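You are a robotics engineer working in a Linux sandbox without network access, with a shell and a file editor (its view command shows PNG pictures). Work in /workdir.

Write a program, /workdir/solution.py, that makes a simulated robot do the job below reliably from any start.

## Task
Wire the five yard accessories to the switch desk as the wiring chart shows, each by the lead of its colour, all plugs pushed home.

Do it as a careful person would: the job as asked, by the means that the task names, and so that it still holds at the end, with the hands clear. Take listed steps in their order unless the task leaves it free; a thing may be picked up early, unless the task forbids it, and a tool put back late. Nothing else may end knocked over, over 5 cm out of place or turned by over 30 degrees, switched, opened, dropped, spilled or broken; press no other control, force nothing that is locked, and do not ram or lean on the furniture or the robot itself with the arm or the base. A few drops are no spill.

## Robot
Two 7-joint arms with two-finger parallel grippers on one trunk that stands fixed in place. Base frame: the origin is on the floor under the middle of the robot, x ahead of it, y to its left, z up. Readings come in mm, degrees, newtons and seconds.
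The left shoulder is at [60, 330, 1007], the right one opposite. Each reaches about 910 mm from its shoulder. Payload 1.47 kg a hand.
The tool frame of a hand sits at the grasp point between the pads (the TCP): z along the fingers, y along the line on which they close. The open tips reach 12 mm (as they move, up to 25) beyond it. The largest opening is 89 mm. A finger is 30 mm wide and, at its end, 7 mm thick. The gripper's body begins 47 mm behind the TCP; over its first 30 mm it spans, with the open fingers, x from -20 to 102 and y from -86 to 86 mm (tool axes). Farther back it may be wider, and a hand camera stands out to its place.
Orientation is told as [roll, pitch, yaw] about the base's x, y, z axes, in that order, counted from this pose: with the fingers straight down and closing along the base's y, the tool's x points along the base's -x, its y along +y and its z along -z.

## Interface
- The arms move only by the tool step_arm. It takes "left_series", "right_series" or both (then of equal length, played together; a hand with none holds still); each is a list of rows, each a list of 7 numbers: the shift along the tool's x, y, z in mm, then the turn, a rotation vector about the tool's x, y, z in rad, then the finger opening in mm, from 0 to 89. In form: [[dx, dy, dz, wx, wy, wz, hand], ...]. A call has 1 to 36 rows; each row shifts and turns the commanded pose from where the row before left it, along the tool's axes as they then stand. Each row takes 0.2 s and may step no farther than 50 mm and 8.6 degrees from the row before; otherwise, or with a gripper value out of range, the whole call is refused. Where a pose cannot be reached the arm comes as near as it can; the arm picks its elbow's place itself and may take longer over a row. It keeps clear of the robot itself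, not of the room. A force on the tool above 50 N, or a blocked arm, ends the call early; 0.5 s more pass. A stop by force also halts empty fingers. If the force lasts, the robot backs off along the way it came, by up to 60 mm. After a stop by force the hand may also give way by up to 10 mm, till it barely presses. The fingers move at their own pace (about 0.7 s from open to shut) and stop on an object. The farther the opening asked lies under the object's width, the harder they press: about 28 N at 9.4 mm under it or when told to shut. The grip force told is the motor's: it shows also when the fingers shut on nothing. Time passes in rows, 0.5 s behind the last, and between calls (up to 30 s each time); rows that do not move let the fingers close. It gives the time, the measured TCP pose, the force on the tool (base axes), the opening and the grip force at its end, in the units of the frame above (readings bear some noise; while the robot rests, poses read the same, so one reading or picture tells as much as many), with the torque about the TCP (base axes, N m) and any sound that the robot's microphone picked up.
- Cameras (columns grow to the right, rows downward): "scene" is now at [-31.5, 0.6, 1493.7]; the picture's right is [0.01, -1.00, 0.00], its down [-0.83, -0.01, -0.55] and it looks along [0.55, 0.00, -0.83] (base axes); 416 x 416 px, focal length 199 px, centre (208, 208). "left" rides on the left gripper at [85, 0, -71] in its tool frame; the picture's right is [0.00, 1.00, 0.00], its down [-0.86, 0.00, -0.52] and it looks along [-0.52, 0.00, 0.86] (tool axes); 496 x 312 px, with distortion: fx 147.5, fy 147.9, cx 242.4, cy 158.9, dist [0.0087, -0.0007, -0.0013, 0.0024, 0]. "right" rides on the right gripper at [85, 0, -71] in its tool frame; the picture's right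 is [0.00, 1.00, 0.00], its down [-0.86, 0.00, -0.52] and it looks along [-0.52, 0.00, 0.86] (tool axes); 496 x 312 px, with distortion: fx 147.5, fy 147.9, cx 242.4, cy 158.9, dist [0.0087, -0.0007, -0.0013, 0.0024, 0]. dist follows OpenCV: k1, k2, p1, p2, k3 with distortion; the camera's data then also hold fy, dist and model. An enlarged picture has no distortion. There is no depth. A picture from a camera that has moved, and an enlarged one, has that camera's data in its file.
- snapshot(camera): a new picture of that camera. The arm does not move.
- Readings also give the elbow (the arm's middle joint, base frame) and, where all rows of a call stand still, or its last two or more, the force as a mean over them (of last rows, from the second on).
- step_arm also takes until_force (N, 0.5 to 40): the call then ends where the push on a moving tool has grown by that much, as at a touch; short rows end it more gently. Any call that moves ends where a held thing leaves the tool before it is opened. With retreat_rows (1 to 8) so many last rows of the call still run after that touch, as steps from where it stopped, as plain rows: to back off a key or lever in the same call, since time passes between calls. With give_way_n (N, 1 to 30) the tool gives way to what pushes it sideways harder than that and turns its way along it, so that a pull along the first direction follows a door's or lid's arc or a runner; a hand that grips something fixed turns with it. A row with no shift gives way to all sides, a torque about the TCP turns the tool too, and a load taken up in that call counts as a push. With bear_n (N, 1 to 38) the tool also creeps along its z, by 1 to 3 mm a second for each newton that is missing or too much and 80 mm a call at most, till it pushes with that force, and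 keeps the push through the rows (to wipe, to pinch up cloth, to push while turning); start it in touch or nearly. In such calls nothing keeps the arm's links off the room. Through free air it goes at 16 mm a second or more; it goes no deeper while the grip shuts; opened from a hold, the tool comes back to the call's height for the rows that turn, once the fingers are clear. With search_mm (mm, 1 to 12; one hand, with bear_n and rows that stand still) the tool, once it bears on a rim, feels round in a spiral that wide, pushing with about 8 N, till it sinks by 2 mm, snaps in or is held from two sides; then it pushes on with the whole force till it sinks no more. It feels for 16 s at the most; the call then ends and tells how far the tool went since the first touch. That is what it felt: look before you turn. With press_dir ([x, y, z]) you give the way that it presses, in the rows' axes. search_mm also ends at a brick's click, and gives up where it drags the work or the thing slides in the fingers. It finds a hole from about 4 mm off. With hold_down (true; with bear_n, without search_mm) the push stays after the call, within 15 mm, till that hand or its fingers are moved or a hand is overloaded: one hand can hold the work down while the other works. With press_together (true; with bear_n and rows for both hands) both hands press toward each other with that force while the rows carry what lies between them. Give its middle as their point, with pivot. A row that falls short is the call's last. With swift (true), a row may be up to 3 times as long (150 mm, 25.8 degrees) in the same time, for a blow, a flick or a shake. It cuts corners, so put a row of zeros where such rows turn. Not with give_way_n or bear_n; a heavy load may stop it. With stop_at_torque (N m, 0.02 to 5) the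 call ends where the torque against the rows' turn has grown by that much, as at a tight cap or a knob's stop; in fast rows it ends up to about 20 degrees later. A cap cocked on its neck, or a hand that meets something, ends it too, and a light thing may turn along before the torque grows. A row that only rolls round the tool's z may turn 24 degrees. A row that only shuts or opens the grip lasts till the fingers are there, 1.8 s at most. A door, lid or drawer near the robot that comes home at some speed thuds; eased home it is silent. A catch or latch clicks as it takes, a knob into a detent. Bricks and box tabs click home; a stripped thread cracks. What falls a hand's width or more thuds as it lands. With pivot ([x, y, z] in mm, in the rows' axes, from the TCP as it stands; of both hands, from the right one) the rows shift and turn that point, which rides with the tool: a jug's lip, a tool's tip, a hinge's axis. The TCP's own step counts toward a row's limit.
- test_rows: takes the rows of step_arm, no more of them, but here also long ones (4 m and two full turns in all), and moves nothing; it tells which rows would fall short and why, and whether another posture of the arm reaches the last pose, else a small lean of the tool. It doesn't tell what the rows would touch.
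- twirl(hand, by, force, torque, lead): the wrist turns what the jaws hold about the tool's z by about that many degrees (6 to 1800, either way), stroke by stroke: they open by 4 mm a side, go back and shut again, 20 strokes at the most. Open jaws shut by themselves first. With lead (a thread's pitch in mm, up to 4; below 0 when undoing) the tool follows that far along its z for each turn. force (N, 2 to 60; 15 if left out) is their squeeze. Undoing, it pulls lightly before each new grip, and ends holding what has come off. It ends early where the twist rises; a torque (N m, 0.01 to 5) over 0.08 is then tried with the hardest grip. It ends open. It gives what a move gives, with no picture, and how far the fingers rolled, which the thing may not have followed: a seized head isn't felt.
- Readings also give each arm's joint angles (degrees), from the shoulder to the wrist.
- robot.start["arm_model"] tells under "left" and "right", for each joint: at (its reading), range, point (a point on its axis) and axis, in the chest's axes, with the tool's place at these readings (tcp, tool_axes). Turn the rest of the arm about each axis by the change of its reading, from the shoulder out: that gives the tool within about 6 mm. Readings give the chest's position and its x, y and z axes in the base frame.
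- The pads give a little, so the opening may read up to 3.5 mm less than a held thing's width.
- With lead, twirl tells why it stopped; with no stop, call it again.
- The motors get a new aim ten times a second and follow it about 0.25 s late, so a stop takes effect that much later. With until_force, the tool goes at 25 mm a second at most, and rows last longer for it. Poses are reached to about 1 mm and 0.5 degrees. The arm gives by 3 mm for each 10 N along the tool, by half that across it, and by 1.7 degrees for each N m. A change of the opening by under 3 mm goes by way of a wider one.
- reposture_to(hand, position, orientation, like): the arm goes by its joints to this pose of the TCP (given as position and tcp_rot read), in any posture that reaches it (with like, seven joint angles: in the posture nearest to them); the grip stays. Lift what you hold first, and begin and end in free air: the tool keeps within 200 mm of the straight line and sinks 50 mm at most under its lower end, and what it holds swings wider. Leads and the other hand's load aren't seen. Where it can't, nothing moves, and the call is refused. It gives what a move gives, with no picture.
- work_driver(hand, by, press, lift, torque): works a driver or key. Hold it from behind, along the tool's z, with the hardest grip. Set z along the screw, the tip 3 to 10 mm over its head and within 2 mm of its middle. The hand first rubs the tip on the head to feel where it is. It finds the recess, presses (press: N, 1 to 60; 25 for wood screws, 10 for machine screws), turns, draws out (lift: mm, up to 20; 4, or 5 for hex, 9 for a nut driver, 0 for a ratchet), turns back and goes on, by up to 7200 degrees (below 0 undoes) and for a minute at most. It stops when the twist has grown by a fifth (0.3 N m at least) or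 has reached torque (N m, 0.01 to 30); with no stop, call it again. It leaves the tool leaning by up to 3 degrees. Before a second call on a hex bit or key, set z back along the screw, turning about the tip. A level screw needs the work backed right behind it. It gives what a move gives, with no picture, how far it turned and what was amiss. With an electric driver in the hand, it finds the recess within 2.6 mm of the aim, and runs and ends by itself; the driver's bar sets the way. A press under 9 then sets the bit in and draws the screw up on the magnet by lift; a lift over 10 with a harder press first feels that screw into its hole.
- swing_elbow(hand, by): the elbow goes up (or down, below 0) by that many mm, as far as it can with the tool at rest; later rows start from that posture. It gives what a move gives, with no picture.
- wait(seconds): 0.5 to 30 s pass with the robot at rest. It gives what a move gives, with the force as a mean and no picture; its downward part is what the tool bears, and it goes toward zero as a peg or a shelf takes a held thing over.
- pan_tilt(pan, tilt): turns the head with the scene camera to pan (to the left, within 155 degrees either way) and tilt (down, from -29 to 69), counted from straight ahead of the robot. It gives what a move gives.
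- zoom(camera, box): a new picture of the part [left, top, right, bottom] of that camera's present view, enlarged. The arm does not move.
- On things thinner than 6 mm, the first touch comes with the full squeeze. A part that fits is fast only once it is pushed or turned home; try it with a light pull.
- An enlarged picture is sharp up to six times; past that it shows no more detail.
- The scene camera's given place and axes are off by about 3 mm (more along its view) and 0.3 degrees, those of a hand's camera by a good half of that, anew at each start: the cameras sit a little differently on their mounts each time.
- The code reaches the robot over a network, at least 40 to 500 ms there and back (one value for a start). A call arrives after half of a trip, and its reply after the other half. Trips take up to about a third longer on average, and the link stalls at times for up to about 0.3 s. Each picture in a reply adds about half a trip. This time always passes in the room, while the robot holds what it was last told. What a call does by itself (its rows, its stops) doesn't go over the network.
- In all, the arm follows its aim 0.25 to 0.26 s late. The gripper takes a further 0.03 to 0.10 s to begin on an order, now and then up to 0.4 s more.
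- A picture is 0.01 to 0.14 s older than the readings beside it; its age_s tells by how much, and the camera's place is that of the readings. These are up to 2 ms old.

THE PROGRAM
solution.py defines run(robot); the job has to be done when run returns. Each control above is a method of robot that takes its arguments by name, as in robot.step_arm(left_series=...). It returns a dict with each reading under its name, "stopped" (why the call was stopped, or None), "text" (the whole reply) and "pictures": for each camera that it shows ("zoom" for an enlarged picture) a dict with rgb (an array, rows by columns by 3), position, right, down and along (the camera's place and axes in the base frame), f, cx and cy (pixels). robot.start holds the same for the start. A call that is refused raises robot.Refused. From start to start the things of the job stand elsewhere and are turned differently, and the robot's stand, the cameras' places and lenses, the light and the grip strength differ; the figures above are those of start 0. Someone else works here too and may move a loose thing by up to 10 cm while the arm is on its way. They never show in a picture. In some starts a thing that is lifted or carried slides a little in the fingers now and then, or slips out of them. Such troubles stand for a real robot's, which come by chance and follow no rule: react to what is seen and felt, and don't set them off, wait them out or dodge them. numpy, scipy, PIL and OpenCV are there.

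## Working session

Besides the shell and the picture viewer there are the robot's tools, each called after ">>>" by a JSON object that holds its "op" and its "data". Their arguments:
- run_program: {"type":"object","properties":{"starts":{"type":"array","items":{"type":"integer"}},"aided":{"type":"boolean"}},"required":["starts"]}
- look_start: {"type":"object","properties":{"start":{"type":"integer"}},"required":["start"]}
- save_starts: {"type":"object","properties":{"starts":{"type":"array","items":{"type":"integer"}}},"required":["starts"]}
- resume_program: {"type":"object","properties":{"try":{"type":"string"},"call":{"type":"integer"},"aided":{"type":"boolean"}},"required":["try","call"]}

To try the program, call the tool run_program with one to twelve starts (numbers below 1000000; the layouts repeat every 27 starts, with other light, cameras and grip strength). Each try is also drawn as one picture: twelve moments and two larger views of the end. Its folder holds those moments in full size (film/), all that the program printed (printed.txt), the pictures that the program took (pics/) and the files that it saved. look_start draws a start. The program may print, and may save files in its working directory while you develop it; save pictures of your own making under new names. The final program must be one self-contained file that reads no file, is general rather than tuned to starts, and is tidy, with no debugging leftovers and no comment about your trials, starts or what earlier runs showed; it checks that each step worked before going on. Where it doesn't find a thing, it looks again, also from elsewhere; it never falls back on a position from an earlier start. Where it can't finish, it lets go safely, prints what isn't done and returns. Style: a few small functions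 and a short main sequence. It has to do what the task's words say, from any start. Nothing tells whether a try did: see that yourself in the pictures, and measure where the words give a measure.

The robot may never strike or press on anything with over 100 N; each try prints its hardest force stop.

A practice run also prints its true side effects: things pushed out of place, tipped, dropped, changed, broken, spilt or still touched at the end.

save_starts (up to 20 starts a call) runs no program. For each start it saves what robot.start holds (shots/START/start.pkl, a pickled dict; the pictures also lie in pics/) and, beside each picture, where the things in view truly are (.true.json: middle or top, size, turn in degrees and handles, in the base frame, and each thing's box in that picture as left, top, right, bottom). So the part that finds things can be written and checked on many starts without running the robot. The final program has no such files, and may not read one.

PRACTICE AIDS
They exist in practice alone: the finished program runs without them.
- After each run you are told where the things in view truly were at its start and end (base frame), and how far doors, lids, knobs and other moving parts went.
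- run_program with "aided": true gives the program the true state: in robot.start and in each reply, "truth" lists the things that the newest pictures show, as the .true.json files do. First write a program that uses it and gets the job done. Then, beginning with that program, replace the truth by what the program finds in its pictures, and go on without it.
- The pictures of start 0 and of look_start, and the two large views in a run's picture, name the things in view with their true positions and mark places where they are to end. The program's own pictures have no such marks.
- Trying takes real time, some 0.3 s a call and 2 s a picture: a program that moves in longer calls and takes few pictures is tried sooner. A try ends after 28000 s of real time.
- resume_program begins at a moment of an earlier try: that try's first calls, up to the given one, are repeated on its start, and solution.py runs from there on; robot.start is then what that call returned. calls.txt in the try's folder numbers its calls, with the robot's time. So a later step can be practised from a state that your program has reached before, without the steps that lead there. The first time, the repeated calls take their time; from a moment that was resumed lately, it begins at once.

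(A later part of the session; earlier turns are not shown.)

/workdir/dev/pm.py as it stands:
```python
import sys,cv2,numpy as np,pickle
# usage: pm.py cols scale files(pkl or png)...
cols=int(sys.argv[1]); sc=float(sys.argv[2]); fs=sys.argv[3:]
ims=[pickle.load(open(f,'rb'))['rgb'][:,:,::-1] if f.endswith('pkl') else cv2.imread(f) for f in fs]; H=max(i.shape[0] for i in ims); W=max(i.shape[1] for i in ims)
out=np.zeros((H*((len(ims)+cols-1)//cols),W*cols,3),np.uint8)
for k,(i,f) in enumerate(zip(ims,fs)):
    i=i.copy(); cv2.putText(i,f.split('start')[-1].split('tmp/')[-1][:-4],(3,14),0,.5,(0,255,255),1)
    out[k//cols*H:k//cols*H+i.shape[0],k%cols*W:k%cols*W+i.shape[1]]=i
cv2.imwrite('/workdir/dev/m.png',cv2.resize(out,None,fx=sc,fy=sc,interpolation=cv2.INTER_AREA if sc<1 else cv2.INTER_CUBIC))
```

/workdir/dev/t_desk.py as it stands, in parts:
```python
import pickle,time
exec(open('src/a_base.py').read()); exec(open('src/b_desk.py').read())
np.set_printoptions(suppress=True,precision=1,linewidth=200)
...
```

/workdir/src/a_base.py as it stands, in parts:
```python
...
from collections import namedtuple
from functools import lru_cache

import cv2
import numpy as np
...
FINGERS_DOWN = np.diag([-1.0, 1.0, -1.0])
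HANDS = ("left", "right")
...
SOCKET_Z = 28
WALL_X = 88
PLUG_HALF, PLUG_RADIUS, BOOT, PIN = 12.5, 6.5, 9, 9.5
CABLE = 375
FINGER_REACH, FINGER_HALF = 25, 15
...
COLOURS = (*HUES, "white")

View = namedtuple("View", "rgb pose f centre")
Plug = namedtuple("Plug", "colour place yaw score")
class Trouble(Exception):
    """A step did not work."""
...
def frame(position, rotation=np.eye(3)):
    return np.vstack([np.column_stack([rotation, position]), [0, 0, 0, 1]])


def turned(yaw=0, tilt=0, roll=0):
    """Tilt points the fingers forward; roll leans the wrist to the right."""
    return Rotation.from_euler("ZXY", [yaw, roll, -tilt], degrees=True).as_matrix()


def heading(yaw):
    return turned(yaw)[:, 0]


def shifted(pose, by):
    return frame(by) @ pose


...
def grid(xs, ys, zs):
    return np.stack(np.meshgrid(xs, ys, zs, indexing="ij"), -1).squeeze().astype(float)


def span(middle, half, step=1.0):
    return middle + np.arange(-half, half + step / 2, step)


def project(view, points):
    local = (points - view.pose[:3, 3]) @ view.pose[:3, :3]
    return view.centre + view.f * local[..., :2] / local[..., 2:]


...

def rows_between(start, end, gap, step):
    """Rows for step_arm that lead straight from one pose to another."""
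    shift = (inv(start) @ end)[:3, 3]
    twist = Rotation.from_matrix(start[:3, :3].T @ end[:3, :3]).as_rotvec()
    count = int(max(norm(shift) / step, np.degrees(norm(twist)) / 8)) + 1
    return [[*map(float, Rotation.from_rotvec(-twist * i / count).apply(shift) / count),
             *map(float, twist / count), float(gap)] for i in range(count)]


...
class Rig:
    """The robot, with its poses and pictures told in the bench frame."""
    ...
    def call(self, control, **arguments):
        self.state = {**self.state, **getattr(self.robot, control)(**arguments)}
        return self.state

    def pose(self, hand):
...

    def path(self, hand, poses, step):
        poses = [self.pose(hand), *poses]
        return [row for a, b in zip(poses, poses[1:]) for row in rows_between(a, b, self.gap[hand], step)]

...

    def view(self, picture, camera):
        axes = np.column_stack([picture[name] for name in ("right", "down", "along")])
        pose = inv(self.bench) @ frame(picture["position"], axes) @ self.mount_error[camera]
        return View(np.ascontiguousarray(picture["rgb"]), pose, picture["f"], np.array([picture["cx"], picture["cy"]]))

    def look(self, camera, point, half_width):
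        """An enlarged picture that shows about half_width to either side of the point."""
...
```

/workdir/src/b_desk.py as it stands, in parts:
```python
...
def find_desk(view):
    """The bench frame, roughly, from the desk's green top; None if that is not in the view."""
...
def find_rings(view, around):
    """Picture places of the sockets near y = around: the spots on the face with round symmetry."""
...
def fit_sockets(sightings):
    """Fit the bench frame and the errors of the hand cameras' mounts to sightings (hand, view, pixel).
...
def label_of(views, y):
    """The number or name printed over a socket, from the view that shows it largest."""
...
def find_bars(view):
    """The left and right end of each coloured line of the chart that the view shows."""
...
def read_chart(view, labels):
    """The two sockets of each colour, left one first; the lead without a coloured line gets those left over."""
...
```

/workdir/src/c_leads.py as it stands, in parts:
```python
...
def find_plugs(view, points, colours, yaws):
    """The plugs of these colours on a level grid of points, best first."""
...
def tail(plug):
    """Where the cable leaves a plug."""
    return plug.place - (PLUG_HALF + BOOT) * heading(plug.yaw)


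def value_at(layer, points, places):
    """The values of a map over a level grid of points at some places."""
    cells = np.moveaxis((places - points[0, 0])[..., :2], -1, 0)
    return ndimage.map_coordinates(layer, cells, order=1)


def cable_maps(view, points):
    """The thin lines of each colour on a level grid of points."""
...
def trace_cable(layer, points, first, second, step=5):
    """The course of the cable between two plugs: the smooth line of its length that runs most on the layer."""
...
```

```bash
cd /workdir; python3 - <<'E'
s=open('src/a_base.py').read()
s=s.replace('def rows_between(start, end, gap, step):','def rows_between(start, end, gap, step, turn):').replace("np.degrees(norm(twist)) / 8)","np.degrees(norm(twist)) / turn)")
a=s.index('    def path('); b=s.index('    def view(')
s=s[:a]+'''    def opening(self, hand):
        return self.state[hand + "_finger_gap"]

    def rows(self, hand, poses, step, turn=8):
        poses = [self.pose(hand), *poses]
        return [row for a, b in zip(poses, poses[1:]) for row in rows_between(a, b, self.gap[hand], step, turn)]

    def reaches(self, hand, poses):
        reply = self.robot.test_rows(**{hand + "_series": self.rows(hand, poses, 200, 45)})
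        return "every row is in reach" in reply["text"]

    def feel(self, hand, pose, force, step=2):
        """Creep toward a pose; True if the hand met something on the way."""
        return bool(self.call("step_arm", **{hand + "_series": self.rows(hand, [pose], step)[:36]},
                              until_force=force)["stopped"])

    def move(self, hand, *poses, step=40):
        rows = self.rows(hand, poses, step)
        for first in range(0, len(rows), 36):
            if self.call("step_arm", **{hand + "_series": rows[first:first + 36]})["stopped"]:
                raise Trouble(f"the {hand} arm was stopped: {self.state['stopped']}")

    def settle(self, hand, pose, within):
        """Take up what the arm has stayed short of a pose."""
        for _ in range(5):
            error = pose[:3, 3] - self.pose(hand)[:3, 3]
            if norm(error) > within:
                self.move(hand, shifted(pose, -0.3 * error))

    def grip(self, hand, gap):
        self.gap[hand] = gap
        self.call("step_arm", **{hand + "_series": [[0, 0, 0, 0, 0, 0, gap]] * 2})

'''+s[b:]
s=s.replace('''        self.state = {**self.state, **getattr(self.robot, control)(**arguments)}
''','''        self.state = {**self.state, **getattr(self.robot, control)(**arguments)}
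        trace_call(self, control, arguments)  # DBG
''')
s=s.replace('from functools import lru_cache\n','from functools import lru_cache\nfrom itertools import product\n')
s=s.replace('''View = namedtuple''','''OPEN, HOVER = 22, 70

# Where an arm waits out of the scene camera's way: place, yaw and joint angles, in the robot's frame.
# The right wrist's stop lies in the working range, so that arm has a posture on either side of it.
Posture = namedtuple("Posture", "hand place yaw joints")
POSTURES = (Posture("left", (200, 350, 1080), 20, (46, -75, -18, 142, -19, 112, -126)),
            Posture("right", (570, -390, 1020), -10, (20, 10, -15, 105, 0, 75, -140)),
            Posture("right", (570, -390, 1020), 75, (20, 10, -15, 105, 0, 75, 135)))

View = namedtuple''')
s=s.rstrip('\n')+'''


def park(rig, posture):
    """Take an arm straight to its waiting place, and there into this posture."""
    def distance(other):
        return abs(np.subtract(other.joints, rig.state[posture.hand + "_joint angles"])).max()

    now = min((other for other in POSTURES if other.hand == posture.hand), key=distance)
    waiting = inv(rig.bench) @ frame(now.place, turned(now.yaw) @ FINGERS_DOWN)
    if norm(waiting - rig.pose(posture.hand)) > 10:
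        rig.move(posture.hand, waiting)
    if distance(posture) > 60:
        rig.call("reposture_to", hand=posture.hand, position=list(posture.place), orientation=[0, 0, posture.yaw],
                 like=list(posture.joints))

'''
open('src/a_base.py','w').write(s)

s=open('src/b_desk.py').read()
s+='''
def locate_bench(rig):
    """Set the bench frame roughly from the scene camera, turning the head if the desk is not in sight."""
    for pan in (0, 35, -35):
        rig.call("pan_tilt", pan=pan, tilt=50)
        rig.wide["scene"] = rig.view(rig.call("snapshot", camera="scene")["pictures"]["scene"], "scene")
        bench = find_desk(rig.wide["scene"])
        if bench is not None:
            rig.bench = bench
            return
    raise Trouble("the switch desk was not found")


def survey(rig):
    """Look along the sockets with both hands; refine the bench frame and the cameras. Gives each socket's label."""
    views = []
    for posture, stations in zip(POSTURES, (((180, 0, 30), (50, -25, 30), (-20, 25, 12)),
                                            ((-215, -15, 30), (-170, -45, 30), (-40, -10, 12)))):
        hand = posture.hand
        for y, yaw, tilt in stations:
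            target, pose = np.array([0, y, SOCKET_Z + 5]), frame([0, 0, 0], turned(yaw, tilt) @ FINGERS_DOWN)
            rig.move(hand, shifted(pose, target - (pose @ rig.mount[hand] @ [0, 0, 205, 1])[:3]))
            views.append((hand, rig.look(hand, target, 110), y))
        park(rig, posture)
    sightings = [(hand, view, pixel) for hand, view, y in views for pixel in find_rings(view, y)]
    if len(sightings) < 10:
        raise Trouble("too few sockets were seen")
    correction, errors, ys, misfit = fit_sockets(sightings)
    middle = ys[abs(ys).argmin()]
    correction = correction @ frame(middle * Y)
    log("survey", len(sightings), ys - middle, round(misfit, 2), correction[:3, 3], errors["left"][:3, 3], errors["right"][:3, 3], (rig.bench @ correction)[:3, 3])  # DBG
    if len(ys) != 2 * len(COLOURS) or misfit > 2:
        raise Trouble("the sockets were not all seen")
    rig.bench = rig.bench @ correction
    rig.mount_error.update(errors)
    views = [view._replace(pose=inv(correction) @ view.pose @ errors[hand]) for hand, view, _ in views]
    return {y: label_of(views, y) for y in ys - middle}


def find_wiring(rig, labels):
    """Find the chart on the wall and read it from a close view."""
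    bars = find_bars(rig.look("scene", [WALL_X, 0, 300], 450))
    if not bars:
        raise Trouble("the chart was not found")
    return read_chart(rig.look("scene", np.mean(list(bars.values()), (0, 1)) - 30 * Y, 250), labels)

'''
open('src/b_desk.py','w').write(s)
E
cat >> src/c_leads.py <<'E'

def seated_plug(colour, y):
    return Plug(colour, np.array([-PLUG_HALF, y, SOCKET_Z]), 0, 0)


def scan_table(rig, wiring, seated):
    """The loose plugs that the scene camera sees, each with the y of the socket that it belongs in."""
    free = {colour: [y for y in ys if y not in seated] for colour, ys in wiring.items()}
    colours = [colour for colour in COLOURS if free[colour]]
    found = []
    for y in (90, -290):
        view = rig.look("scene", [-140, y, 0], 260)
        dump_scan(rig, view, y)  # DBG
        points = grid(span(-150, 180), span(y, 230), PLUG_RADIUS)
        found += [plug for plug in find_plugs(view, points, colours, range(-180, 180, 10))
                  if abs(plug.place[1] - y) < 200 and plug.place[0] < -4]
    moves = []
    for colour in colours:
        plugs = []
        taken = [project(view, seated_plug(colour, y).place) for y in wiring[colour] if y in seated]
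        for plug in sorted(found, key=lambda plug: -plug.score):
            if (plug.colour == colour and plug.score > PLUG_SCORE[colour == "white"]
                    and all(norm(plug.place - other.place) > 12 for other in plugs)
                    and all(norm(project(view, plug.place) - pixel) > 0.017 * view.f for pixel in taken)):
                plugs.append(plug)
        plugs = plugs[:len(free[colour])]
        leftward = np.cross(Z, sum((heading(plug.yaw) for plug in plugs), X / 2))
        plugs.sort(key=lambda plug: -plug.place @ leftward)
        if len(plugs) == 1:
            free[colour].sort(key=lambda y: abs(y - plugs[0].place[1]))
        moves += zip(plugs, free[colour])
    check_scan(rig, moves)  # DBG
    return moves


def sight_plug(rig, hand, plug):
    """The plug as the hand's camera sees it near the place where it is expected, or None."""
    view = rig.look(hand, plug.place, 110)
    points = grid(span(plug.place[0], 70), span(plug.place[1], 70), plug.place[2])
    found = find_plugs(view, points, [plug.colour], span(plug.yaw, 30, 3))
    dump_sight(rig, view, plug, found)  # DBG
    return next((seen for seen in found if norm(seen.place - plug.place) < 22 and seen.score > 0.5), None)


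# ---------------------------------------------------------------- the order of the work

def likely_course(first, second):
    """Points in the table's plane along two plugs and the bow that their cable will about take."""
    t = np.linspace(0, 1, 60)[:, None]
    for bow in range(300, 0, -10):
        a, d = tail(first), tail(second)
        b, c = a - bow * heading(first.yaw), d - bow * heading(second.yaw)
        course = ((1 - t) ** 3 * a + 3 * t * (1 - t) * ((1 - t) * b + t * c) + t ** 3 * d)[:, :2]
        if norm(np.diff(course, axis=0), axis=1).sum() < CABLE:
            break
    return np.vstack([first.place[:2], course, second.place[:2]]).astype(np.float32)


def next_move(moves, wiring):
    """The first move of the order in which cables already wired cover the loose plugs least."""
    loose = {y: plug for plug, y in moves}

    @lru_cache(None)
    def course(colour, still_loose):
        return likely_course(*(loose[y] if y in still_loose else seated_plug(colour, y) for y in wiring[colour]))

    def cost(y, left):
        plug, total = loose[y], 0
        for colour, ys in wiring.items():
            open_ends = left.intersection(ys)
            if colour == plug.colour:
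                total += (len(open_ends) == 2) * abs(plug.place[1] - y) / 100
            elif len(open_ends) < 2:
                cable, spot = course(colour, open_ends), (plug.place - 6 * heading(plug.yaw))[:2]
                total += 10 * np.clip((34 - norm(cable - spot, axis=1).min()) / 16, 0, 1) + 0.5 * len(open_ends)
                total += 3 * (cv2.pointPolygonTest(cable, tuple(spot), False) > 0)
        return total

    @lru_cache(None)
    def best(left):
        return min(((cost(y, left) + best(left - {y})[0] - 1e-5 * y * len(left), y) for y in left), default=(0, None))

    y = best(frozenset(loose))[1]
    log("plan", round(best(frozenset(loose))[0], 1), loose[y].colour, loose[y].place, loose[y].yaw, "->", round(y))  # DBG
    return loose[y], y


def lead_in_the_way(moves, wiring):
    """The plugs of a loose lead that lies left of both its sockets, where other leads will be wired over it."""
    for colour, ys in wiring.items():
        plugs = [plug for plug, _ in moves if plug.colour == colour]
        others = [y for plug, y in moves if plug.colour != colour]
        if len(plugs) == 2 and min(plug.place[1] for plug in plugs) > ys[0] + 40 and max(others, default=-1e3) > ys[0]:
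            return plugs
    return None

E
sed -i 's/^OPEN, HOVER = 22, 70/OPEN, HOVER = 22, 70\nPLUG_SCORE = (0.6, 1.0)/' src/a_base.py
cat > src/d_work.py <<'E'

# ---------------------------------------------------------------- handling

def plug_frame(plug, roll=0):
    return frame(plug.place, turned(plug.yaw, 0, roll))


def hold_for(tilt):
    """The hand's pose in a plug's frame: the plug's nose stands out, and the fingertips pass over cables."""
    cos, sin = np.cos(np.radians(tilt)), np.sin(np.radians(tilt))
    tip_height = max(5, FINGER_HALF * sin + 1)
    place = [7 - FINGER_HALF * cos - FINGER_REACH * sin, 0, tip_height + FINGER_REACH * cos - PLUG_RADIUS]
    return frame(place, turned(0, tilt) @ FINGERS_DOWN)


def above(pose):
    """A pose from which the hand can travel without meeting the accessories."""
    return shifted(pose, [-40, 0, 150])


def lifted(pose):
    return shifted(pose, [-12, 0, 45])


def before(pose):
    return shifted(pose, [-45, 0, 25])


def choose_grip(rig, plug, goal):
    """An arm's posture, a hold and a roll at the goal with which the whole move is in reach; None if there is none."""
    def strain(posture):
        shoulder = inv(rig.bench) @ [60, 330 if posture.hand == "left" else -330, 1007, 1]
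        wrist_change = abs(posture.joints[6] - rig.state[posture.hand + "_joint angles"][6])
        return max(norm(end.place - shoulder[:3]) for end in (plug, goal)) + wrist_change / 100

    for roll, posture, tilt in product((0, -15, -30), sorted(POSTURES, key=strain), (8, 14, 20)):
        park(rig, posture)
        hold = hold_for(tilt)
        start, end = plug_frame(plug) @ hold, plug_frame(goal, roll) @ hold
        slack = [plug_frame(plug._replace(yaw=plug.yaw + error)) @ frame(10 * X) @ hold for error in (-8, 8)]
        if rig.reaches(posture.hand, [above(start), *slack, lifted(start), before(end), shifted(end, 12 * X), above(end)]):
            log("grip", posture.hand, posture.joints[6], "tilt", tilt, "roll", roll)  # DBG
            return posture, hold, roll
    return None


def pick_plug(rig, hand, plug, hold):
    """Find the plug with the hand's camera and take it. Gives the hold as it has come out."""
    rig.gap[hand] = OPEN
    rig.move(hand, above(plug_frame(plug) @ hold))
    for _ in range(3):
        rig.move(hand, shifted(plug_frame(plug) @ hold, HOVER * Z))
        guess, plug = plug, sight_plug(rig, hand, plug)
        if plug is None:
            raise Trouble(f"the {guess.colour} plug is no longer where it was seen")
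        if norm(plug.place - guess.place) < 10 and abs(plug.yaw - guess.yaw) < 13:
            break
    target = plug_frame(plug) @ hold
    rig.move(hand, shifted(target, 20 * Z), step=20)
    rig.settle(hand, shifted(target, 20 * Z), 1.2)
    if not rig.feel(hand, target, 5, step=4):
        rig.settle(hand, target, 1)
    if rig.pose(hand)[2, 3] > target[2, 3] + 3:
        raise Trouble(f"the fingers did not get down beside the {plug.colour} plug")
    rig.grip(hand, 0)
    check_hold(rig, hand)
    hold = inv(plug_frame(plug)) @ rig.pose(hand)
    note_hold(rig, hand, plug, hold)  # DBG
    return frame(hold[:3, 3] * [1, 0, 1], (inv(plug_frame(plug)) @ target)[:3, :3])


def check_hold(rig, hand):
    if abs(rig.opening(hand) - 2 * PLUG_RADIUS) > 2:
        raise Trouble("no plug is squarely between the fingers")


def push_home(rig, hand, home):
    """Push the held plug into its socket till it snaps in, feeling for the hole if need be."""
    rig.move(hand, shifted(home, -17 * X), step=15)
    rig.settle(hand, shifted(home, -14 * X), 0.7)
    check_hold(rig, hand)
    note_pre(rig, hand, home)  # DBG
    snapped = False
    for attempt in range(4):
        if attempt == 2 and not snapped:
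            rig.call("step_arm", **{hand + "_series": [[0] * 7] * 3}, bear_n=16, search_mm=6,
                     press_dir=rig.pose(hand)[0, :3].tolist())
        else:
            rig.feel(hand, shifted(rig.pose(hand), 25 * X), 17)
        log("  push", attempt, rig.pose(hand)[:3, 3] - home[:3, 3], "snap" in rig.state["text"])  # DBG
        if snapped:
            return
        snapped = "snap" in rig.state["text"]
    if not snapped:
        raise Trouble("the plug did not snap in")


def release(rig, hand):
    """Open the fingers and draw them off along their own line."""
    rig.grip(hand, OPEN)
    rig.move(hand, rig.pose(hand) @ frame(-45 * Z), step=15)


def lay_down(rig, hand, pose):
    """Lower what the hand holds onto the table and let go."""
    rig.move(hand, shifted(pose, 25 * Z), step=20)
    rig.feel(hand, pose, 3, step=3)
    release(rig, hand)


def wire_plug(rig, plug, y):
    """Take a loose plug to its socket; True once it is home. If no grip serves, bring it nearer instead."""
    goal = seated_plug(plug.colour, y)
    halfway = plug._replace(place=np.array([-110, (plug.place[1] + y) / 2, PLUG_RADIUS]), yaw=np.clip(plug.yaw, -20, 20))
    for end in (goal, halfway):
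        choice = choose_grip(rig, plug, end)
        if choice:
            break
    else:
        raise Trouble(f"the {plug.colour} plug is out of reach")
    posture, hold, roll = choice
    hand = posture.hand
    hold = pick_plug(rig, hand, plug, hold)
    target = plug_frame(end, roll) @ hold
    rig.move(hand, lifted(rig.pose(hand)), before(target), step=20)
    if end is halfway:
        lay_down(rig, hand, target)
        return False
    push_home(rig, hand, target)
    release(rig, hand)
    rig.move(hand, shifted(plug_frame(goal) @ hold, HOVER * Z))
    seen = sight_plug(rig, hand, goal)
    return True


def set_aside(rig, plugs, clear_y):
    """Carry a whole lead by the bend of its cable to the free table right of clear_y."""
    hand, colour = "right", plugs[0].colour
    park(rig, POSTURES[1])
    middle = np.mean([tail(plug) - 70 * heading(plug.yaw) for plug in plugs], 0)
    points = grid(span(middle[0], 180), span(middle[1], 180), 2)
    maps = cable_maps(rig.look("scene", middle, 200), points)
    course = trace_cable(maps.pop(colour), points, *plugs) * [1, 1, 0]
    foreign, half = sum(maps.values()), len(course) // 2

    def spot_at(i):
        run = course[i + 2] - course[i - 2]
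        return frame(course[i], turned(np.degrees(np.arctan2(run[1], run[0])) % 180 - 180))

    def clutter(i):
        under = grid(span(0, 19), span(0, 14), 0) @ spot_at(i)[:3, :3].T + course[i]
        return value_at(foreign, points, under).sum() + abs(i - half)

    index = min(range(half - 11, half + 12), key=clutter)
    log("aside", index - half, clutter(index), course[index])  # DBG
    hold = frame((FINGER_REACH + 0.3) * Z, FINGERS_DOWN)
    target = spot_at(index) @ hold
    rig.gap[hand] = 16
    rig.move(hand, shifted(target, 200 * Z), shifted(target, 110 * Z))
    view = rig.look(hand, course[index], 130)
    layer = cable_maps(view, points)[colour]
    shifts = grid(span(0, 20), span(0, 20), 0).reshape(-1, 1, 3)
    match = value_at(layer, points, course[index - 9:index + 10] + shifts).mean(1)
    log("  bend", match.max().round(2), shifts[match.argmax(), 0]); dump(f"bend{len(glob.glob('bend*'))}", view, course=course, index=index)  # DBG
    if match.max() < 0.25:
        raise Trouble(f"the {colour} cable is no longer where it was seen")
    target = shifted(target, shifts[match.argmax(), 0])
    rig.move(hand, shifted(target, 18 * Z), step=25)
    rig.settle(hand, shifted(target, 18 * Z), 1.5)
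    rig.feel(hand, shifted(target, -4 * Z), 3, step=3)
    rig.grip(hand, 0)
    hanging = CABLE / 2 + 5 * abs(index - half)
    toward = (plugs[0].place + plugs[1].place) / 2 - course[index]
    top = shifted(target, [*0.4 * toward[:2], hanging + 50])
    rig.move(hand, shifted(target, [*0.1 * toward[:2], 100]), top, step=15)
    if not 1 < rig.opening(hand) < 5:
        raise Trouble(f"the {colour} cable is not between the fingers")
    film(rig, "hang")  # DBG
    landing = frame([-165, clear_y - 65, 0], turned(20)) @ frame([0, 0, 0], turned(-90)) @ hold
    rig.move(hand, shifted(landing, (hanging + 50) * Z), step=15)
    rig.call("wait", seconds=1)
    rig.move(hand, *(shifted(landing, (hanging * np.cos(a) + 4) * Z - (hanging + 5) * np.sin(a) * heading(20))
                     for a in np.radians(range(15, 91, 15))), step=10)
    release(rig, hand)


def clear_hands(rig):
    """Put down whatever is still held, and take both arms to their waiting places."""
    for hand in HANDS:
        posture = min((p for p in POSTURES if p.hand == hand),
                      key=lambda p: abs(p.joints[6] - rig.state[hand + "_joint angles"][6]))
        pose = rig.pose(hand)
        if rig.gap[hand] == 0:
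            if rig.opening(hand) > 1 and pose[2, 3] > 36:
                pose = shifted(pose, min(0, -75 - pose[0, 3]) * X)
                rig.move(hand, pose, step=10)
                lay_down(rig, hand, shifted(pose, (FINGER_REACH - pose[2, 3]) * Z))
            else:
                release(rig, hand)
        if rig.pose(hand)[2, 3] < 200:
            rig.move(hand, shifted(rig.pose(hand), [-40, 0, 200 - rig.pose(hand)[2, 3]]))
        park(rig, posture)


# ---------------------------------------------------------------- the job

def run(robot):
    rig = Rig(robot)
    for posture in POSTURES[:2]:
        park(rig, posture)
    locate_bench(rig)
    wiring = find_wiring(rig, survey(rig))
    log(wiring)  # DBG
    seated = set()
    for _ in range(16):
        moves = scan_table(rig, wiring, seated)
        if not moves:
            break
        try:
            lead = lead_in_the_way(moves, wiring)
            if lead:
                others = [[plug for plug, _ in moves if plug.colour == colour] for colour in COLOURS if colour != lead[0].colour]
                clear_y = min([likely_course(*pair)[:, 1].min() for pair in others if len(pair) == 2] + [-280])
                set_aside(rig, lead, clear_y)
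            else:
                plug, y = next_move(moves, wiring)
                if wire_plug(rig, plug, y):
                    seated.add(y)
        except Trouble as trouble:
            log("TROUBLE", trouble)  # DBG
        clear_hands(rig)
    final(rig, wiring, seated)  # DBG
E
cat > dev/dbg.py <<'E'

import pickle, glob
np.set_printoptions(suppress=True,precision=1,linewidth=200)
def log(*a): print(*a,file=open('log.txt','a'))
def dump(name,view,**extra):
    pickle.dump(dict(view._asdict(),**extra),open(name+'.pkl','wb'))
def ypr(T):
    y,r,t=Rotation.from_matrix(T[:3,:3]@FINGERS_DOWN).as_euler('ZXY',degrees=True); return np.array([y,-t,r])
CALLS=[0]
def trace_call(rig,control,args):
    CALLS[0]+=1; s=rig.state
    h=next((h for h in HANDS if h+'_series' in args or args.get('hand')==h),None)
    if h is None: return
    extra=[l for l in s['text'].split('\n') if not l.startswith(('left_','right_','chest','head','t:'))]
    el=(inv(rig.bench)@[*s[h+'_elbow'],1])[:3]
    print(round(s['t'],1),control,h,rig.pose(h)[:3,3],ypr(rig.pose(h)),'F',rig.bench[:3,:3].T@s[h+'_ft_force'],'gap',s[h+'_finger_gap'],'J',np.round(s[h+'_joint angles']),'el',el.round(),s['stopped'],extra,file=open('moves.txt','a'))
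    if any(w in s['text'] for w in('pop','thud','click')): log('  HEARD',round(s['t']),extra)
def true_plugs(rig):
    T=rig.state.get('truth')
    if not T: return []
    T=T['things'] if isinstance(T,dict) else T; yb=np.degrees(np.arctan2(rig.bench[1,0],rig.bench[0,0]))
    return [(t['name'].split()[0],(inv(rig.bench)@[*t['centre'],1])[:3],(t['yaw']-yb)%180-90,t.get('tilt',90)) for t in T if t['name'].endswith('plug')]
def nearest(rig,colour,place):
    return min((t for t in true_plugs(rig) if t[0]==colour),key=lambda t:norm(t[1]-place),default=None)
def num(p): return f"{p}{len(glob.glob(p+'*.pkl')):02}"
def dump_scan(rig,view,y): dump(num('scan'),view,y=y,truth=true_plugs(rig),t=rig.state['t'])
def check_scan(rig,moves):
    o=[]
    for p,y in moves:
        t=nearest(rig,p.colour,p.place); e=''
        if t and (norm(t[1]-p.place)>14 or abs((p.yaw-t[2]+90)%180-90)>15): e=f' BAD{t[1:]}'
        o.append(f"{p.colour[0]}({p.place[0]:.0f},{p.place[1]:.0f},{p.yaw:.0f}|{p.score:.1f}){e}")
    log(f"scan{len(glob.glob('scan*.pkl'))//2-1} t={rig.state['t']:.0f}",' '.join(o))
def dump_sight(rig,view,plug,found):
    n=num('sight'); dump(n,view,plug=tuple(plug),truth=true_plugs(rig)); t=nearest(rig,plug.colour,plug.place)
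    f=[p for p in found if norm(p.place-plug.place)<22][:1]
    log(' ',n,*[f"off {p.place-plug.place} {p.yaw-plug.yaw:.0f} score {p.score:.2f}"+(f" err {p.place-t[1]} {(p.yaw-t[2]+90)%180-90:.0f} tilt {t[3]}" if t else '') for p in f])
def note_hold(rig,hand,plug,hold): log('  hold',hold[:3,3],ypr(hold),rig.opening(hand))
def note_pre(rig,hand,home):
    T=rig.pose(hand); v=rig.look(hand,(T@[-12,0,22,1])[:3],45); ts=[t for t in true_plugs(rig)]
    t=min(ts,key=lambda t:norm(t[1]-(T@[-10,0,22,1])[:3]),default=None); n=num('pre'); dump(n,v,tcp=T,home=home,truth=t)
    log(' ',n,T[:3,3]-home[:3,3],ypr(T),t)
def film(rig,name): dump(num(name),rig.look('scene',[-140,-50,60],420))
def final(rig,wiring,seated):
    film(rig,'end'); ts=true_plugs(rig); bad=[]
    for c,ys in wiring.items():
        for y in ys:
            if not any(t[0]==c and norm(t[1]-[-12.5,y,28])<2.6 for t in ts): bad.append((c,round(y),nearest(rig,c,np.array([-12.5,y,28]))))
    log('RESULT t',round(rig.state['t']),'seated',len(seated),'bad',bad if ts else '?')
E
cat > dev/build.sh <<'E'
cd /workdir
if [ "$1" = final ]; then cat src/a_base.py src/b_desk.py src/c_leads.py src/d_work.py | grep -v '# DBG' > solution.py
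else cat src/a_base.py src/b_desk.py src/c_leads.py src/d_work.py dev/dbg.py > solution.py; fi
python3 -m pyflakes solution.py 2>/dev/null | head; python3 -c "import ast;ast.parse(open('solution.py').read())"; wc -l solution.py
E
bash dev/build.sh
```

```text
810 solution.py
```

>>> {"op": "run_program", "data": {"starts": [27], "aided": true}}

```text
start 27: the program ran to its end; ended at 490 s after 287 calls; force stops 0; side effects: white lead a on the floor; white lead b on the floor; picture: runs/015_start27/film.png
truly, at the start (base frame, mm): red lead middle [537.0, -117.0, 743.0]; red plug middle [598.0, -21.0, 746.0], turned 134.0 degrees; red plug middle [634.0, -58.0, 746.0], turned 134.0 degrees; yellow lead middle [384.0, 41.0, 743.0]; yellow plug middle [463.0, 123.0, 746.0], turned 123.0 degrees; yellow plug middle [491.0, 79.0, 746.0], turned 123.0 degrees; green lead middle [617.0, -238.0, 743.0]; green plug middle [649.0, -129.0, 746.0], turned 151.0 degrees; green plug middle [694.0, -155.0, 746.0], turned 151.0 degrees; blue lead middle [527.0, -4.0, 743.0]; blue plug middle [611.0, 73.0, 746.0], turned 119.0 degrees; blue plug middle [636.0, 27.0, 746.0], turned 119.0 degrees; white lead middle [321.0, 93.0, 743.0]; white plug middle [369.0, 197.0, 746.0], turned 142.0 degrees; white plug middle [410.0, 165.0, 746.0], turned 142.0 degrees; door lever middle [361.0, 519.0, 1021.0], turned to -0.0 degrees (shut 0.0, open 40.0)
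truly, at the end (base frame, mm): red lead middle [537.0, -117.0, 743.0]; red plug middle [598.0, -21.0, 746.0], turned 134.0 degrees; red plug middle [634.0, -58.0, 746.0], turned 134.0 degrees; yellow lead middle [428.0, 130.0, 753.0]; yellow plug middle [438.0, 265.0, 768.0], turned 135.0 degrees; yellow plug middle [562.0, 142.0, 768.0], turned 135.0 degrees; green lead middle [617.0, -238.0, 743.0]; green plug middle [649.0, -129.0, 746.0], turned 151.0 degrees; green plug middle [694.0, -155.0, 746.0], turned 151.0 degrees; blue lead middle [527.0, 12.0, 745.0]; blue plug middle [613.0, 71.0, 746.0], turned 116.0 degrees; blue plug middle [612.0, 84.0, 764.0], turned 131.0 degrees; white lead middle [648.0, -271.0, 3.0]; white plug middle [778.0, -286.0, 6.0], turned 68.0 degrees; white plug middle [663.0, -407.0, 6.0], turned 21.0 degrees; door lever middle [361.0, 519.0, 1021.0], turned to -0.0 degrees (shut 0.0, open 40.0)
truly, parts that move: door lever turns from 0 (shut) to 40 (open) degrees: -0 at the start, -0 to -0 on the way, -0 at the end
```

```bash
cd /workdir; d=$(ls -d runs/*_start27|tail -1); cat $d/log.txt
```

```text
survey 24 [-272.2 -212.1 -151.8  -75.9  -37.9    0.    38.1   75.9  152.1  212.1] 0.36 [-3.7  7.2  2.5] [ 1.7  3.  -3.6] [-0.5  0.5  0.7] [597.2 123.3 742.5]
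{'red': [np.float64(75.88722521724685), np.float64(-151.79531997104567)], 'yellow': [np.float64(212.12805144555975), np.float64(38.07871505364666)], 'green': [np.float64(0.0), np.float64(-212.12362634460004)], 'blue': [np.float64(152.14409816408562), np.float64(-37.94233719017361)], 'white': [np.float64(-75.89719622335446), np.float64(-272.24770526458303)]}
scan0 t=30 r(-103,-102,0|1.5) r(-104,-154,0|1.4) y(-96,95,-10|1.4) y(-106,44,-10|1.4) g(-146,-213,20|1.3) g(-131,-265,10|1.3) b(-27,-47,-20|1.5) b(-42,-97,-20|1.4) w(-111,215,10|1.6) w(-105,163,10|1.6)
aside -9 18.247017 [-275.1  194.2    0. ]
  bend 0.28 [ 1. -1.  0.]
  HEARD 80 ["right joints allow a turn about the tool's z of: [360.0, 0.0]", 'heard: thud, thud']
scan1 t=88 r(-103,-102,0|1.5) r(-104,-154,0|1.4) y(-96,95,-10|1.4) y(-107,44,-10|1.4) g(-146,-213,20|1.2) g(-132,-263,20|1.3) b(-28,-47,-20|1.4) b(-42,-97,-20|1.4)
plan 53.1 yellow [-107.    44.     6.5] -10.0 -> 38
grip left -126 tilt 8 roll 0
  sight00 off [3. 0. 0.] 0 score 1.64 err [2.3 0.1 3. ] 2 tilt 90
  hold [-11.   -0.2  22.8] [ 0.5  8.  -0.1] 13.3
  pre00 [-13.8   0.6   0.2] [0.1 8.  0. ] ('yellow', array([-27.9,  38.8,  26.5]), np.float64(-0.07376173066913339), 90)
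  push 0 [ 2.2 -0.   0.1] True
  push 1 [ 2.2 -0.1  0.2] False
  sight01 off [2. 0. 0.] 0 score 1.67 err [ 1.1 -0.   2.5] 0 tilt 90
scan2 t=128 r(-103,-102,0|1.5) r(-104,-154,0|1.4) y(-96,95,-10|1.5) g(-146,-213,20|1.3) g(-132,-263,20|1.3) b(-28,-46,-20|1.5) b(-43,-96,-20|1.4)
plan 52.9 yellow [-96.   95.    6.5] -10.0 -> 212
grip left -126 tilt 8 roll 0
  sight02 off [3. 0. 0.] 0 score 1.66 err [2.  0.2 3. ] 2 tilt 90
  hold [-12.    0.7  23.2] [-0.1  8.   0. ] 12.9
  pre01 [-13.5   0.   -0.5] [-0.1  7.9  0. ] ('yellow', array([-28.3, 212.1,  24.5]), np.float64(-0.07376173066913339), 90)
  push 0 [2.5 0.  0.3] True
  push 1 [2.5 0.1 0.4] False
  sight03 off [3. 0. 0.] 0 score 1.67 err [ 2.6 -0.6  2.5] 0 tilt 90
scan3 t=164 r(-104,-101,0|1.5) r(-104,-154,0|1.4) g(-146,-213,20|1.3) g(-131,-265,10|1.3) b(-27,-47,-20|1.4) b(-43,-96,-20|1.4)
plan 53.3 blue [-43.  -96.    6.5] -20.0 -> -38
grip left -126 tilt 8 roll 0
  sight04 off [3. 0. 0.] 3 score 1.65 err [ 0.8 -0.5  3. ] -1 tilt 90
  hold [-11.4  -0.5  23.2] [0.2 8.3 0.3] 12.8
  pre02 [-14.   -0.   -0.3] [-0.1  8.2 -0.1] ('blue', array([-27.3, -38.2,  26.5]), np.float64(-0.07376173066913339), 90)
  push 0 [ 1.5  0.3 -0.7] True
  push 1 [ 1.8  0.1 -0.3] False
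  sight05 off [2. 0. 0.] 0 score 1.43 err [ 1.9 -0.4  2.5] 0 tilt 89
scan4 t=205 r(-103,-102,0|1.5) r(-104,-154,0|1.4) g(-146,-213,20|1.3) g(-131,-265,10|1.3) b(-30,-46,-20|1.2)
plan 39.0 blue [-30.  -46.    6.5] -20.0 -> 152
grip left -126 tilt 8 roll 0
  sight06 off [5. 0. 0.] 3 score 0.93 err [ 0.8 -0.7  3. ] -1 tilt 90
TROUBLE the fingers did not get down beside the blue plug
scan5 t=228 r(-103,-102,0|1.5) r(-104,-154,0|1.4) g(-145,-215,10|1.3) g(-132,-263,20|1.3) b(-29,-46,-20|1.2)
plan 39.3 blue [-29.  -46.    6.5] -20.0 -> 152
grip left -126 tilt 8 roll 0
  sight07 off [-10.   4.   0.] 3 score 1.02 err [-13.2   3.3   3. ] 0 tilt 90
  sight08 off [14. -5.  0.] -3 score 1.02 err [ 0.8 -1.7  3. ] -3 tilt 90
  sight09 off [-14.   4.   0.] 0 score 1.02 err [-13.2   2.3   3. ] -3 tilt 90
TROUBLE the fingers did not get down beside the blue plug
scan6 t=250 r(-103,-102,0|1.5) r(-104,-154,0|1.4) g(-146,-213,20|1.3) g(-132,-263,20|1.3) b(-29,-46,-20|1.2)
plan 39.3 blue [-29.  -46.    6.5] -20.0 -> 152
grip left -126 tilt 8 roll 0
  sight10 off [-10.   3.   0.] 0 score 1.01 err [-12.4   3.    3. ] -3 tilt 90
  sight11 off [14. -4.  0.] 0 score 1.06 err [ 1.6 -1.   3. ] -3 tilt 90
  sight12 off [-14.   4.   0.] 0 score 1.00 err [-12.4   3.    3. ] -3 tilt 90
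TROUBLE the fingers did not get down beside the blue plug
scan7 t=275 r(-103,-102,0|1.5) r(-104,-154,0|1.4) g(-146,-213,20|1.3) g(-132,-263,20|1.3) b(-29,-46,-20|1.1)
plan 39.3 blue [-29.  -46.    6.5] -20.0 -> 152
grip left -126 tilt 8 roll 0
  sight13 off [-11.   3.   0.] 0 score 1.01 err [-13.4   3.    3. ] -3 tilt 90
  sight14 off [15. -4.  0.] 0 score 1.07 err [ 1.6 -1.   3. ] -3 tilt 90
  sight15 off [-15.   4.   0.] 0 score 1.01 err [-13.4   3.    3. ] -3 tilt 90
TROUBLE the fingers did not get down beside the blue plug
scan8 t=300 r(-103,-102,0|1.5) r(-104,-154,0|1.4) g(-146,-213,20|1.3) g(-131,-265,10|1.3) b(-29,-46,-20|1.1)
plan 39.1 blue [-29.  -46.    6.5] -20.0 -> 152
grip left -126 tilt 8 roll 0
  sight16 off [-11.   3.   0.] 0 score 1.01 err [-13.4   3.    3. ] -3 tilt 90
  sight17 off [15. -4.  0.] 0 score 0.99 err [ 1.6 -1.   3. ] -3 tilt 90
  sight18 off [-14.   4.   0.] 0 score 1.00 err [-12.4   3.    3. ] -3 tilt 90
TROUBLE the fingers did not get down beside the blue plug
scan9 t=324 r(-103,-102,0|1.5) r(-104,-154,0|1.4) g(-146,-213,20|1.3) g(-131,-265,10|1.3) b(-29,-46,-20|1.1)
plan 39.1 blue [-29.  -46.    6.5] -20.0 -> 152
grip left -126 tilt 8 roll 0
  sight19 off [-11.   3.   0.] 0 score 1.01 err [-14.2   3.7   3. ] -3 tilt 90
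  sight20 off [1. 0. 0.] 0 score 0.96 err [-13.2   3.7   3. ] -3 tilt 90
TROUBLE the fingers did not get down beside the blue plug
scan10 t=351 r(-104,-101,0|1.5) r(-104,-154,0|1.4) g(-145,-215,10|1.3) g(-132,-263,20|1.3) b(-27,-47,-20|1.1)
plan 40.0 blue [-27.  -47.    6.5] -20.0 -> 152
grip left -126 tilt 8 roll 0
  sight21 off [ 2. -1.  0.] 0 score 1.19 err [ 0.8 -1.3  3. ] -2 tilt 90
TROUBLE the fingers did not get down beside the blue plug
scan11 t=374 r(-104,-101,0|1.5) r(-104,-154,0|1.4) g(-146,-213,20|1.3) g(-132,-263,20|1.3) b(-28,-47,-20|1.1)
plan 40.0 blue [-28.  -47.    6.5] -20.0 -> 152
grip left -126 tilt 8 roll 0
  sight22 off [ 3. -1.  0.] 0 score 1.01 err [ 0.8 -1.3  3. ] -2 tilt 90
TROUBLE the fingers did not get down beside the blue plug
scan12 t=399 r(-103,-102,0|1.5) r(-104,-154,0|1.4) g(-146,-213,20|1.3) g(-132,-263,20|1.3) b(-27,-47,-20|1.1)
plan 40.0 blue [-27.  -47.    6.5] -20.0 -> 152
grip left -126 tilt 8 roll 0
  sight23 off [-13.   4.   0.] 0 score 0.97 err [-14.2   3.7   3. ] -2 tilt 90
  sight24 off [1. 0. 0.] 0 score 1.00 err [-13.2   3.7   3. ] -2 tilt 90
TROUBLE the fingers did not get down beside the blue plug
scan13 t=422 r(-103,-102,0|1.5) r(-104,-154,0|1.4) g(-146,-213,20|1.3) g(-131,-265,10|1.3) b(-28,-47,-20|1.1)
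plan 39.7 blue [-28.  -47.    6.5] -20.0 -> 152
grip left -126 tilt 8 roll 0
  sight25 off [-12.   4.   0.] 0 score 1.01 err [-14.2   3.7   3. ] -1 tilt 90
  sight26 off [ 3. -1.  0.] 0 score 0.98 err [-11.2   2.7   3. ] -1 tilt 90
TROUBLE the fingers did not get down beside the blue plug
scan14 t=445 r(-103,-101,0|1.5) r(-104,-154,0|1.4) g(-146,-213,20|1.3) g(-132,-263,20|1.3) b(-28,-47,-20|1.1)
plan 40.0 blue [-28.  -47.    6.5] -20.0 -> 152
grip left -126 tilt 8 roll 0
  sight27 off [-12.   4.   0.] 0 score 1.01 err [-14.2   3.7   3. ] -1 tilt 90
  sight28 off [0. 0. 0.] 0 score 0.99 err [-14.2   3.7   3. ] -1 tilt 90
TROUBLE the fingers did not get down beside the blue plug
scan15 t=469 r(-103,-102,0|1.5) r(-104,-154,0|1.4) g(-146,-213,20|1.3) g(-132,-263,20|1.3) b(-28,-47,-20|1.1)
plan 40.0 blue [-28.  -47.    6.5] -20.0 -> 152
grip left -126 tilt 8 roll 0
  sight29 off [-9.  3.  0.] 0 score 1.01 err [-11.9   3.4   3. ] -1 tilt 90
TROUBLE the fingers did not get down beside the blue plug
RESULT t 489 seated 3 bad [('red', 76, ('red', array([-101.6, -102.5,    3.5]), np.float64(-1.0737617306691334), 90)), ('red', -152, ('red', array([-102.4, -154.1,    3.5]), np.float64(-1.0737617306691334), 90)), ('yellow', 38, ('yellow', array([-11.6,  38.1,  25.5]), np.float64(-0.07376173066913339), 90)), ('green', 0, ('green', array([-142. , -214.9,    3.5]), np.float64(15.926238269330867), 90)), ('green', -212, ('green', array([-128.7, -265.1,    3.5]), np.float64(15.926238269330867), 90)), ('blue', 152, ('blue', array([-17.4, -38.3,  21.5]), np.float64(-4.073761730669133), 100)), ('blue', -38, ('blue', array([-17.4, -38.3,  21.5]), np.float64(-4.073761730669133), 100)), ('white', -76, ('white', array([-162.1, -417.1, -736.5]), np.float64(-67.07376173066913), 90)), ('white', -272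, ('white', array([-162.1, -417.1, -736.5]), np.float64(-67.07376173066913), 90))]
```

```bash
cd /workdir; d=runs/015_start27; sed -n '9,22p' $d/moves.txt | cut -c1-230; ls $d/film; python3 dev/pm.py 3 1 $d/{bend0,hang00,end00,sight06,sight07,sight01}.pkl
```

```text
26.2 step_arm right [-39.9 -33.2 131.8] [-9.9 11.7 -0.1] F [0.2 0.4 0.1] gap 88.5 J [  12.   41.   33.   85.  -28.   50. -163.] el [-499.  -30.  459.] None ["right joints allow a turn about the tool's z of: [360.0, -20.0]"]
29.6 step_arm right [-386.6 -333.3  278.8] [-54.8  -0.    0.3] F [-0.  -0.7 -0.1] gap 88.5 J [ -28.    7.   23.  101.   -2.   73. -175.] el [-659.   -5.  552.] None ["right joints allow a turn about the tool's z of: [350.0, 0.0]"]
46.5 step_arm right [-273.6  192.3  133.3] [-152.3    0.4   -0.1] F [-0.1  0.   0.6] gap 16.2 J [-37. -25.  95. 128.  31.  54. -34.] el [-667.  192.  531.] None ["right joints allow a turn about the tool's z of: [120.0, -160.0]"]
49.1 step_arm right [-272.   191.8   43.4] [-152.2   -0.1    0.3] F [0.1 0.1 0.3] gap 16.2 J [-54. -32. 116. 130.  44.  43. -42.] el [-629.  228.  500.] None ["right joints allow a turn about the tool's z of: [140.0, -150.0]"]
50.0 step_arm right [-274.1  193.9   43.3] [-151.7    0.1   -0.2] F [ 0.   0.6 -0.4] gap 16.2 J [-54. -32. 116. 131.  44.  43. -42.] el [-627.  225.  502.] None ["right joints allow a turn about the tool's z of: [140.0, -150.0]"]
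52.4 step_arm right [-274.4  194.1   22.9] [-152.2    0.1   -0.2] F [0.1 0.2 1.6] gap 16.2 J [-57. -34. 120. 130.  47.  41. -44.] el [-618.  233.  495.] stopped in row 8 (right hand): the force on the tool changed by as much as wa
53.6 step_arm right [-274.4  194.    22.8] [-152.2    0.1   -0.2] F [ 0.1 -0.1 -0.1] gap 2.9 J [-57. -34. 120. 130.  47.  41. -44.] el [-618.  233.  495.] None ["right joints allow a turn about the tool's z of: [150.0, -160.0]"]
58.3 step_arm right [-210.4  189.3  307.6] [-152.2   -0.2    0.2] F [ 0.3  0.6 -0.6] gap 2.9 J [-50. -23.  96.  96.  23.  82. -30.] el [-637.  176.  531.] None ["right joints allow a turn about the tool's z of: [230.0, -150.0]"]
66.3 step_arm right [-167.4 -321.8  307.2] [-74.9  -0.2   0.1] F [-0.6  0.3 -0.7] gap 2.9 J [-162.  -56.  134.   23.   38.  107. -149.] el [-482.  -93.  399.] None ['right hand out of reach, approached as far as the arm can: row 3
67.2 step_arm right [-167.6 -322.8  307.1] [-74.9  -0.1   0.2] F [ 1.3 -0.4 -0.2] gap 2.9 J [-161.  -55.  138.   25.   35.  105. -148.] el [-481.  -87.  403.] None ['right hand out of reach, approached as far as the arm can: row 1
76.7 step_arm right [-373.  -436.   105.6] [-70.1  -0.   -0.2] F [-0.  -0.4 -0.3] gap 2.9 J [-174.  -33.  158.   94.   14.   56. -175.] el [-561.  -78.  485.] None ["right joints allow a turn about the tool's z of: [360.0, 0.0]"]
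78.3 step_arm right [-380.5 -438.    73.5] [-70.1   0.3  -0.8] F [-1.1 -0.8 -0.4] gap 2.9 J [-175.  -35.  160.   97.   14.   51. -176.] el [-553.  -89.  478.] None ['right hand out of reach, approached as far as the arm can: row 5
79.5 step_arm right [-380.5 -437.9   73.5] [-70.1   0.3  -0.8] F [-0.1  0.1  0. ] gap 21.5 J [-175.  -35.  160.   97.   14.   51. -176.] el [-555.  -86.  475.] None ["right joints allow a turn about the tool's z of: [360.0, 0.0]",
81.1 step_arm right [-379.8 -435.9  118.7] [-70.1   0.3  -0.8] F [ 0.1  0.1 -0.6] gap 21.5 J [-173.  -31.  158.   95.   13.   56. -175.] el [-563.  -74.  490.] None ["right joints allow a turn about the tool's z of: [360.0, 0.0]"]
00_0s.png
01_18s.png
02_47s.png
03_77s.png
04_102s.png
05_132s.png
06_167s.png
07_208s.png
08_264s.png
09_327s.png
10_406s.png
11_490s.png
```

View /workdir/dev/m.png

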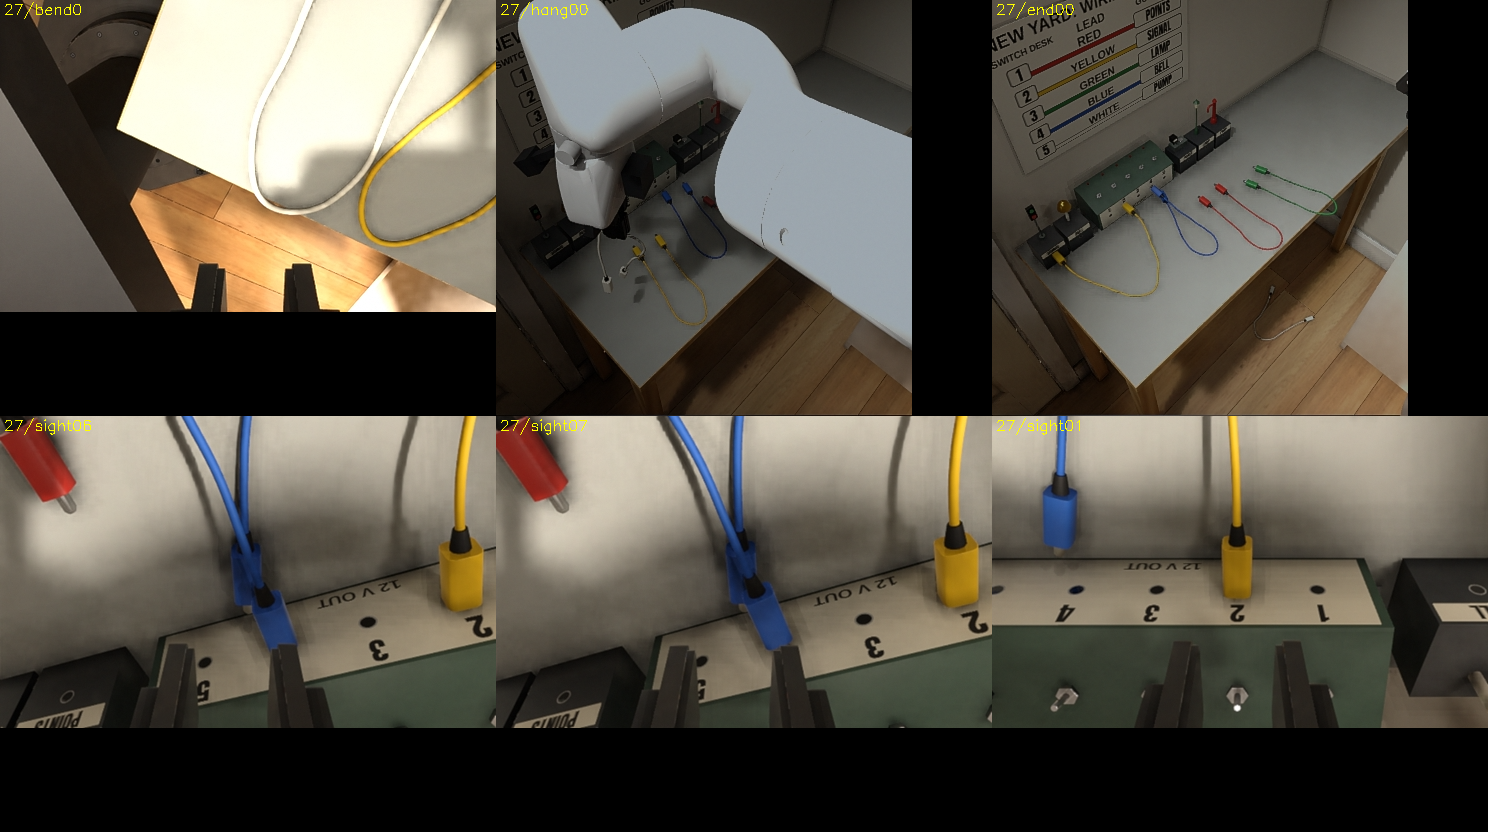

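```bash
cd /workdir; cat > dev/x2.py <<'E'
def run(robot):
    rig=Rig(robot); rig.bench=frame(heading(45)*510+heading(-45)*335+Z*740,turned(45)); h='right'
    park(rig,POSTURES[0])
    def J(t): log(t,np.round(rig.state[h+'_joint angles']),(inv(rig.bench)@[*rig.state[h+'_elbow'],1])[:3].round(),rig.pose(h)[:3,3],ypr(rig.pose(h)))
    for place in ([640,-400,1000],):
        rig.move(h,inv(rig.bench)@frame(place,turned(-40)@FINGERS_DOWN)); J('straight')
        for yaw,j7 in ((75,135),(-40,-140)):
            rig.call('reposture_to',hand=h,position=place,orientation=[0,0,yaw],like=[0,25,0,80,0,75,j7]); J(yaw)
    film(rig,'park')
    sh=np.array([-701,59,0.])
    for z in (30,130,230,280):
        o=[]
        for yaw,tilt in ((-45,0),(-45,15),(-45,30),(-45,45),(-130,0)):
            lo,hi=550,900
            for _ in range(6):
                m=(lo+hi)/2
                if rig.reaches(h,[frame(sh+heading(-42)*m+Z*z,turned(yaw,tilt)@FINGERS_DOWN)]): lo=m
                else: hi=m
            o.append(round(lo))
        log(z,o)
    for spot,yaw in (([-275,194,0],-150),([-200,100,0],-60)):
        T=frame(spot,turned(yaw))@frame(25*Z,FINGERS_DOWN)
        rig.move(h,frame([-170,-100,200],turned(-70)@FINGERS_DOWN),shifted(T,110*Z)); J('hover')
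        rig.move(h,shifted(T,40*Z)); J('low')
        rig.move(h,shifted(T,[80,0,240])); J('top')
        rig.move(h,frame([-165,-370,265],turned(-45,30)@FINGERS_DOWN),step=20); J('far')
        rig.move(h,frame([-280,-500,60],turned(-45,15)@FINGERS_DOWN),step=20); J('end')
        rig.move(h,inv(rig.bench)@frame(place,turned(-40)@FINGERS_DOWN)); J('park')
E
bash dev/build.sh; cat dev/x2.py >> solution.py
```

```text
810 solution.py
```

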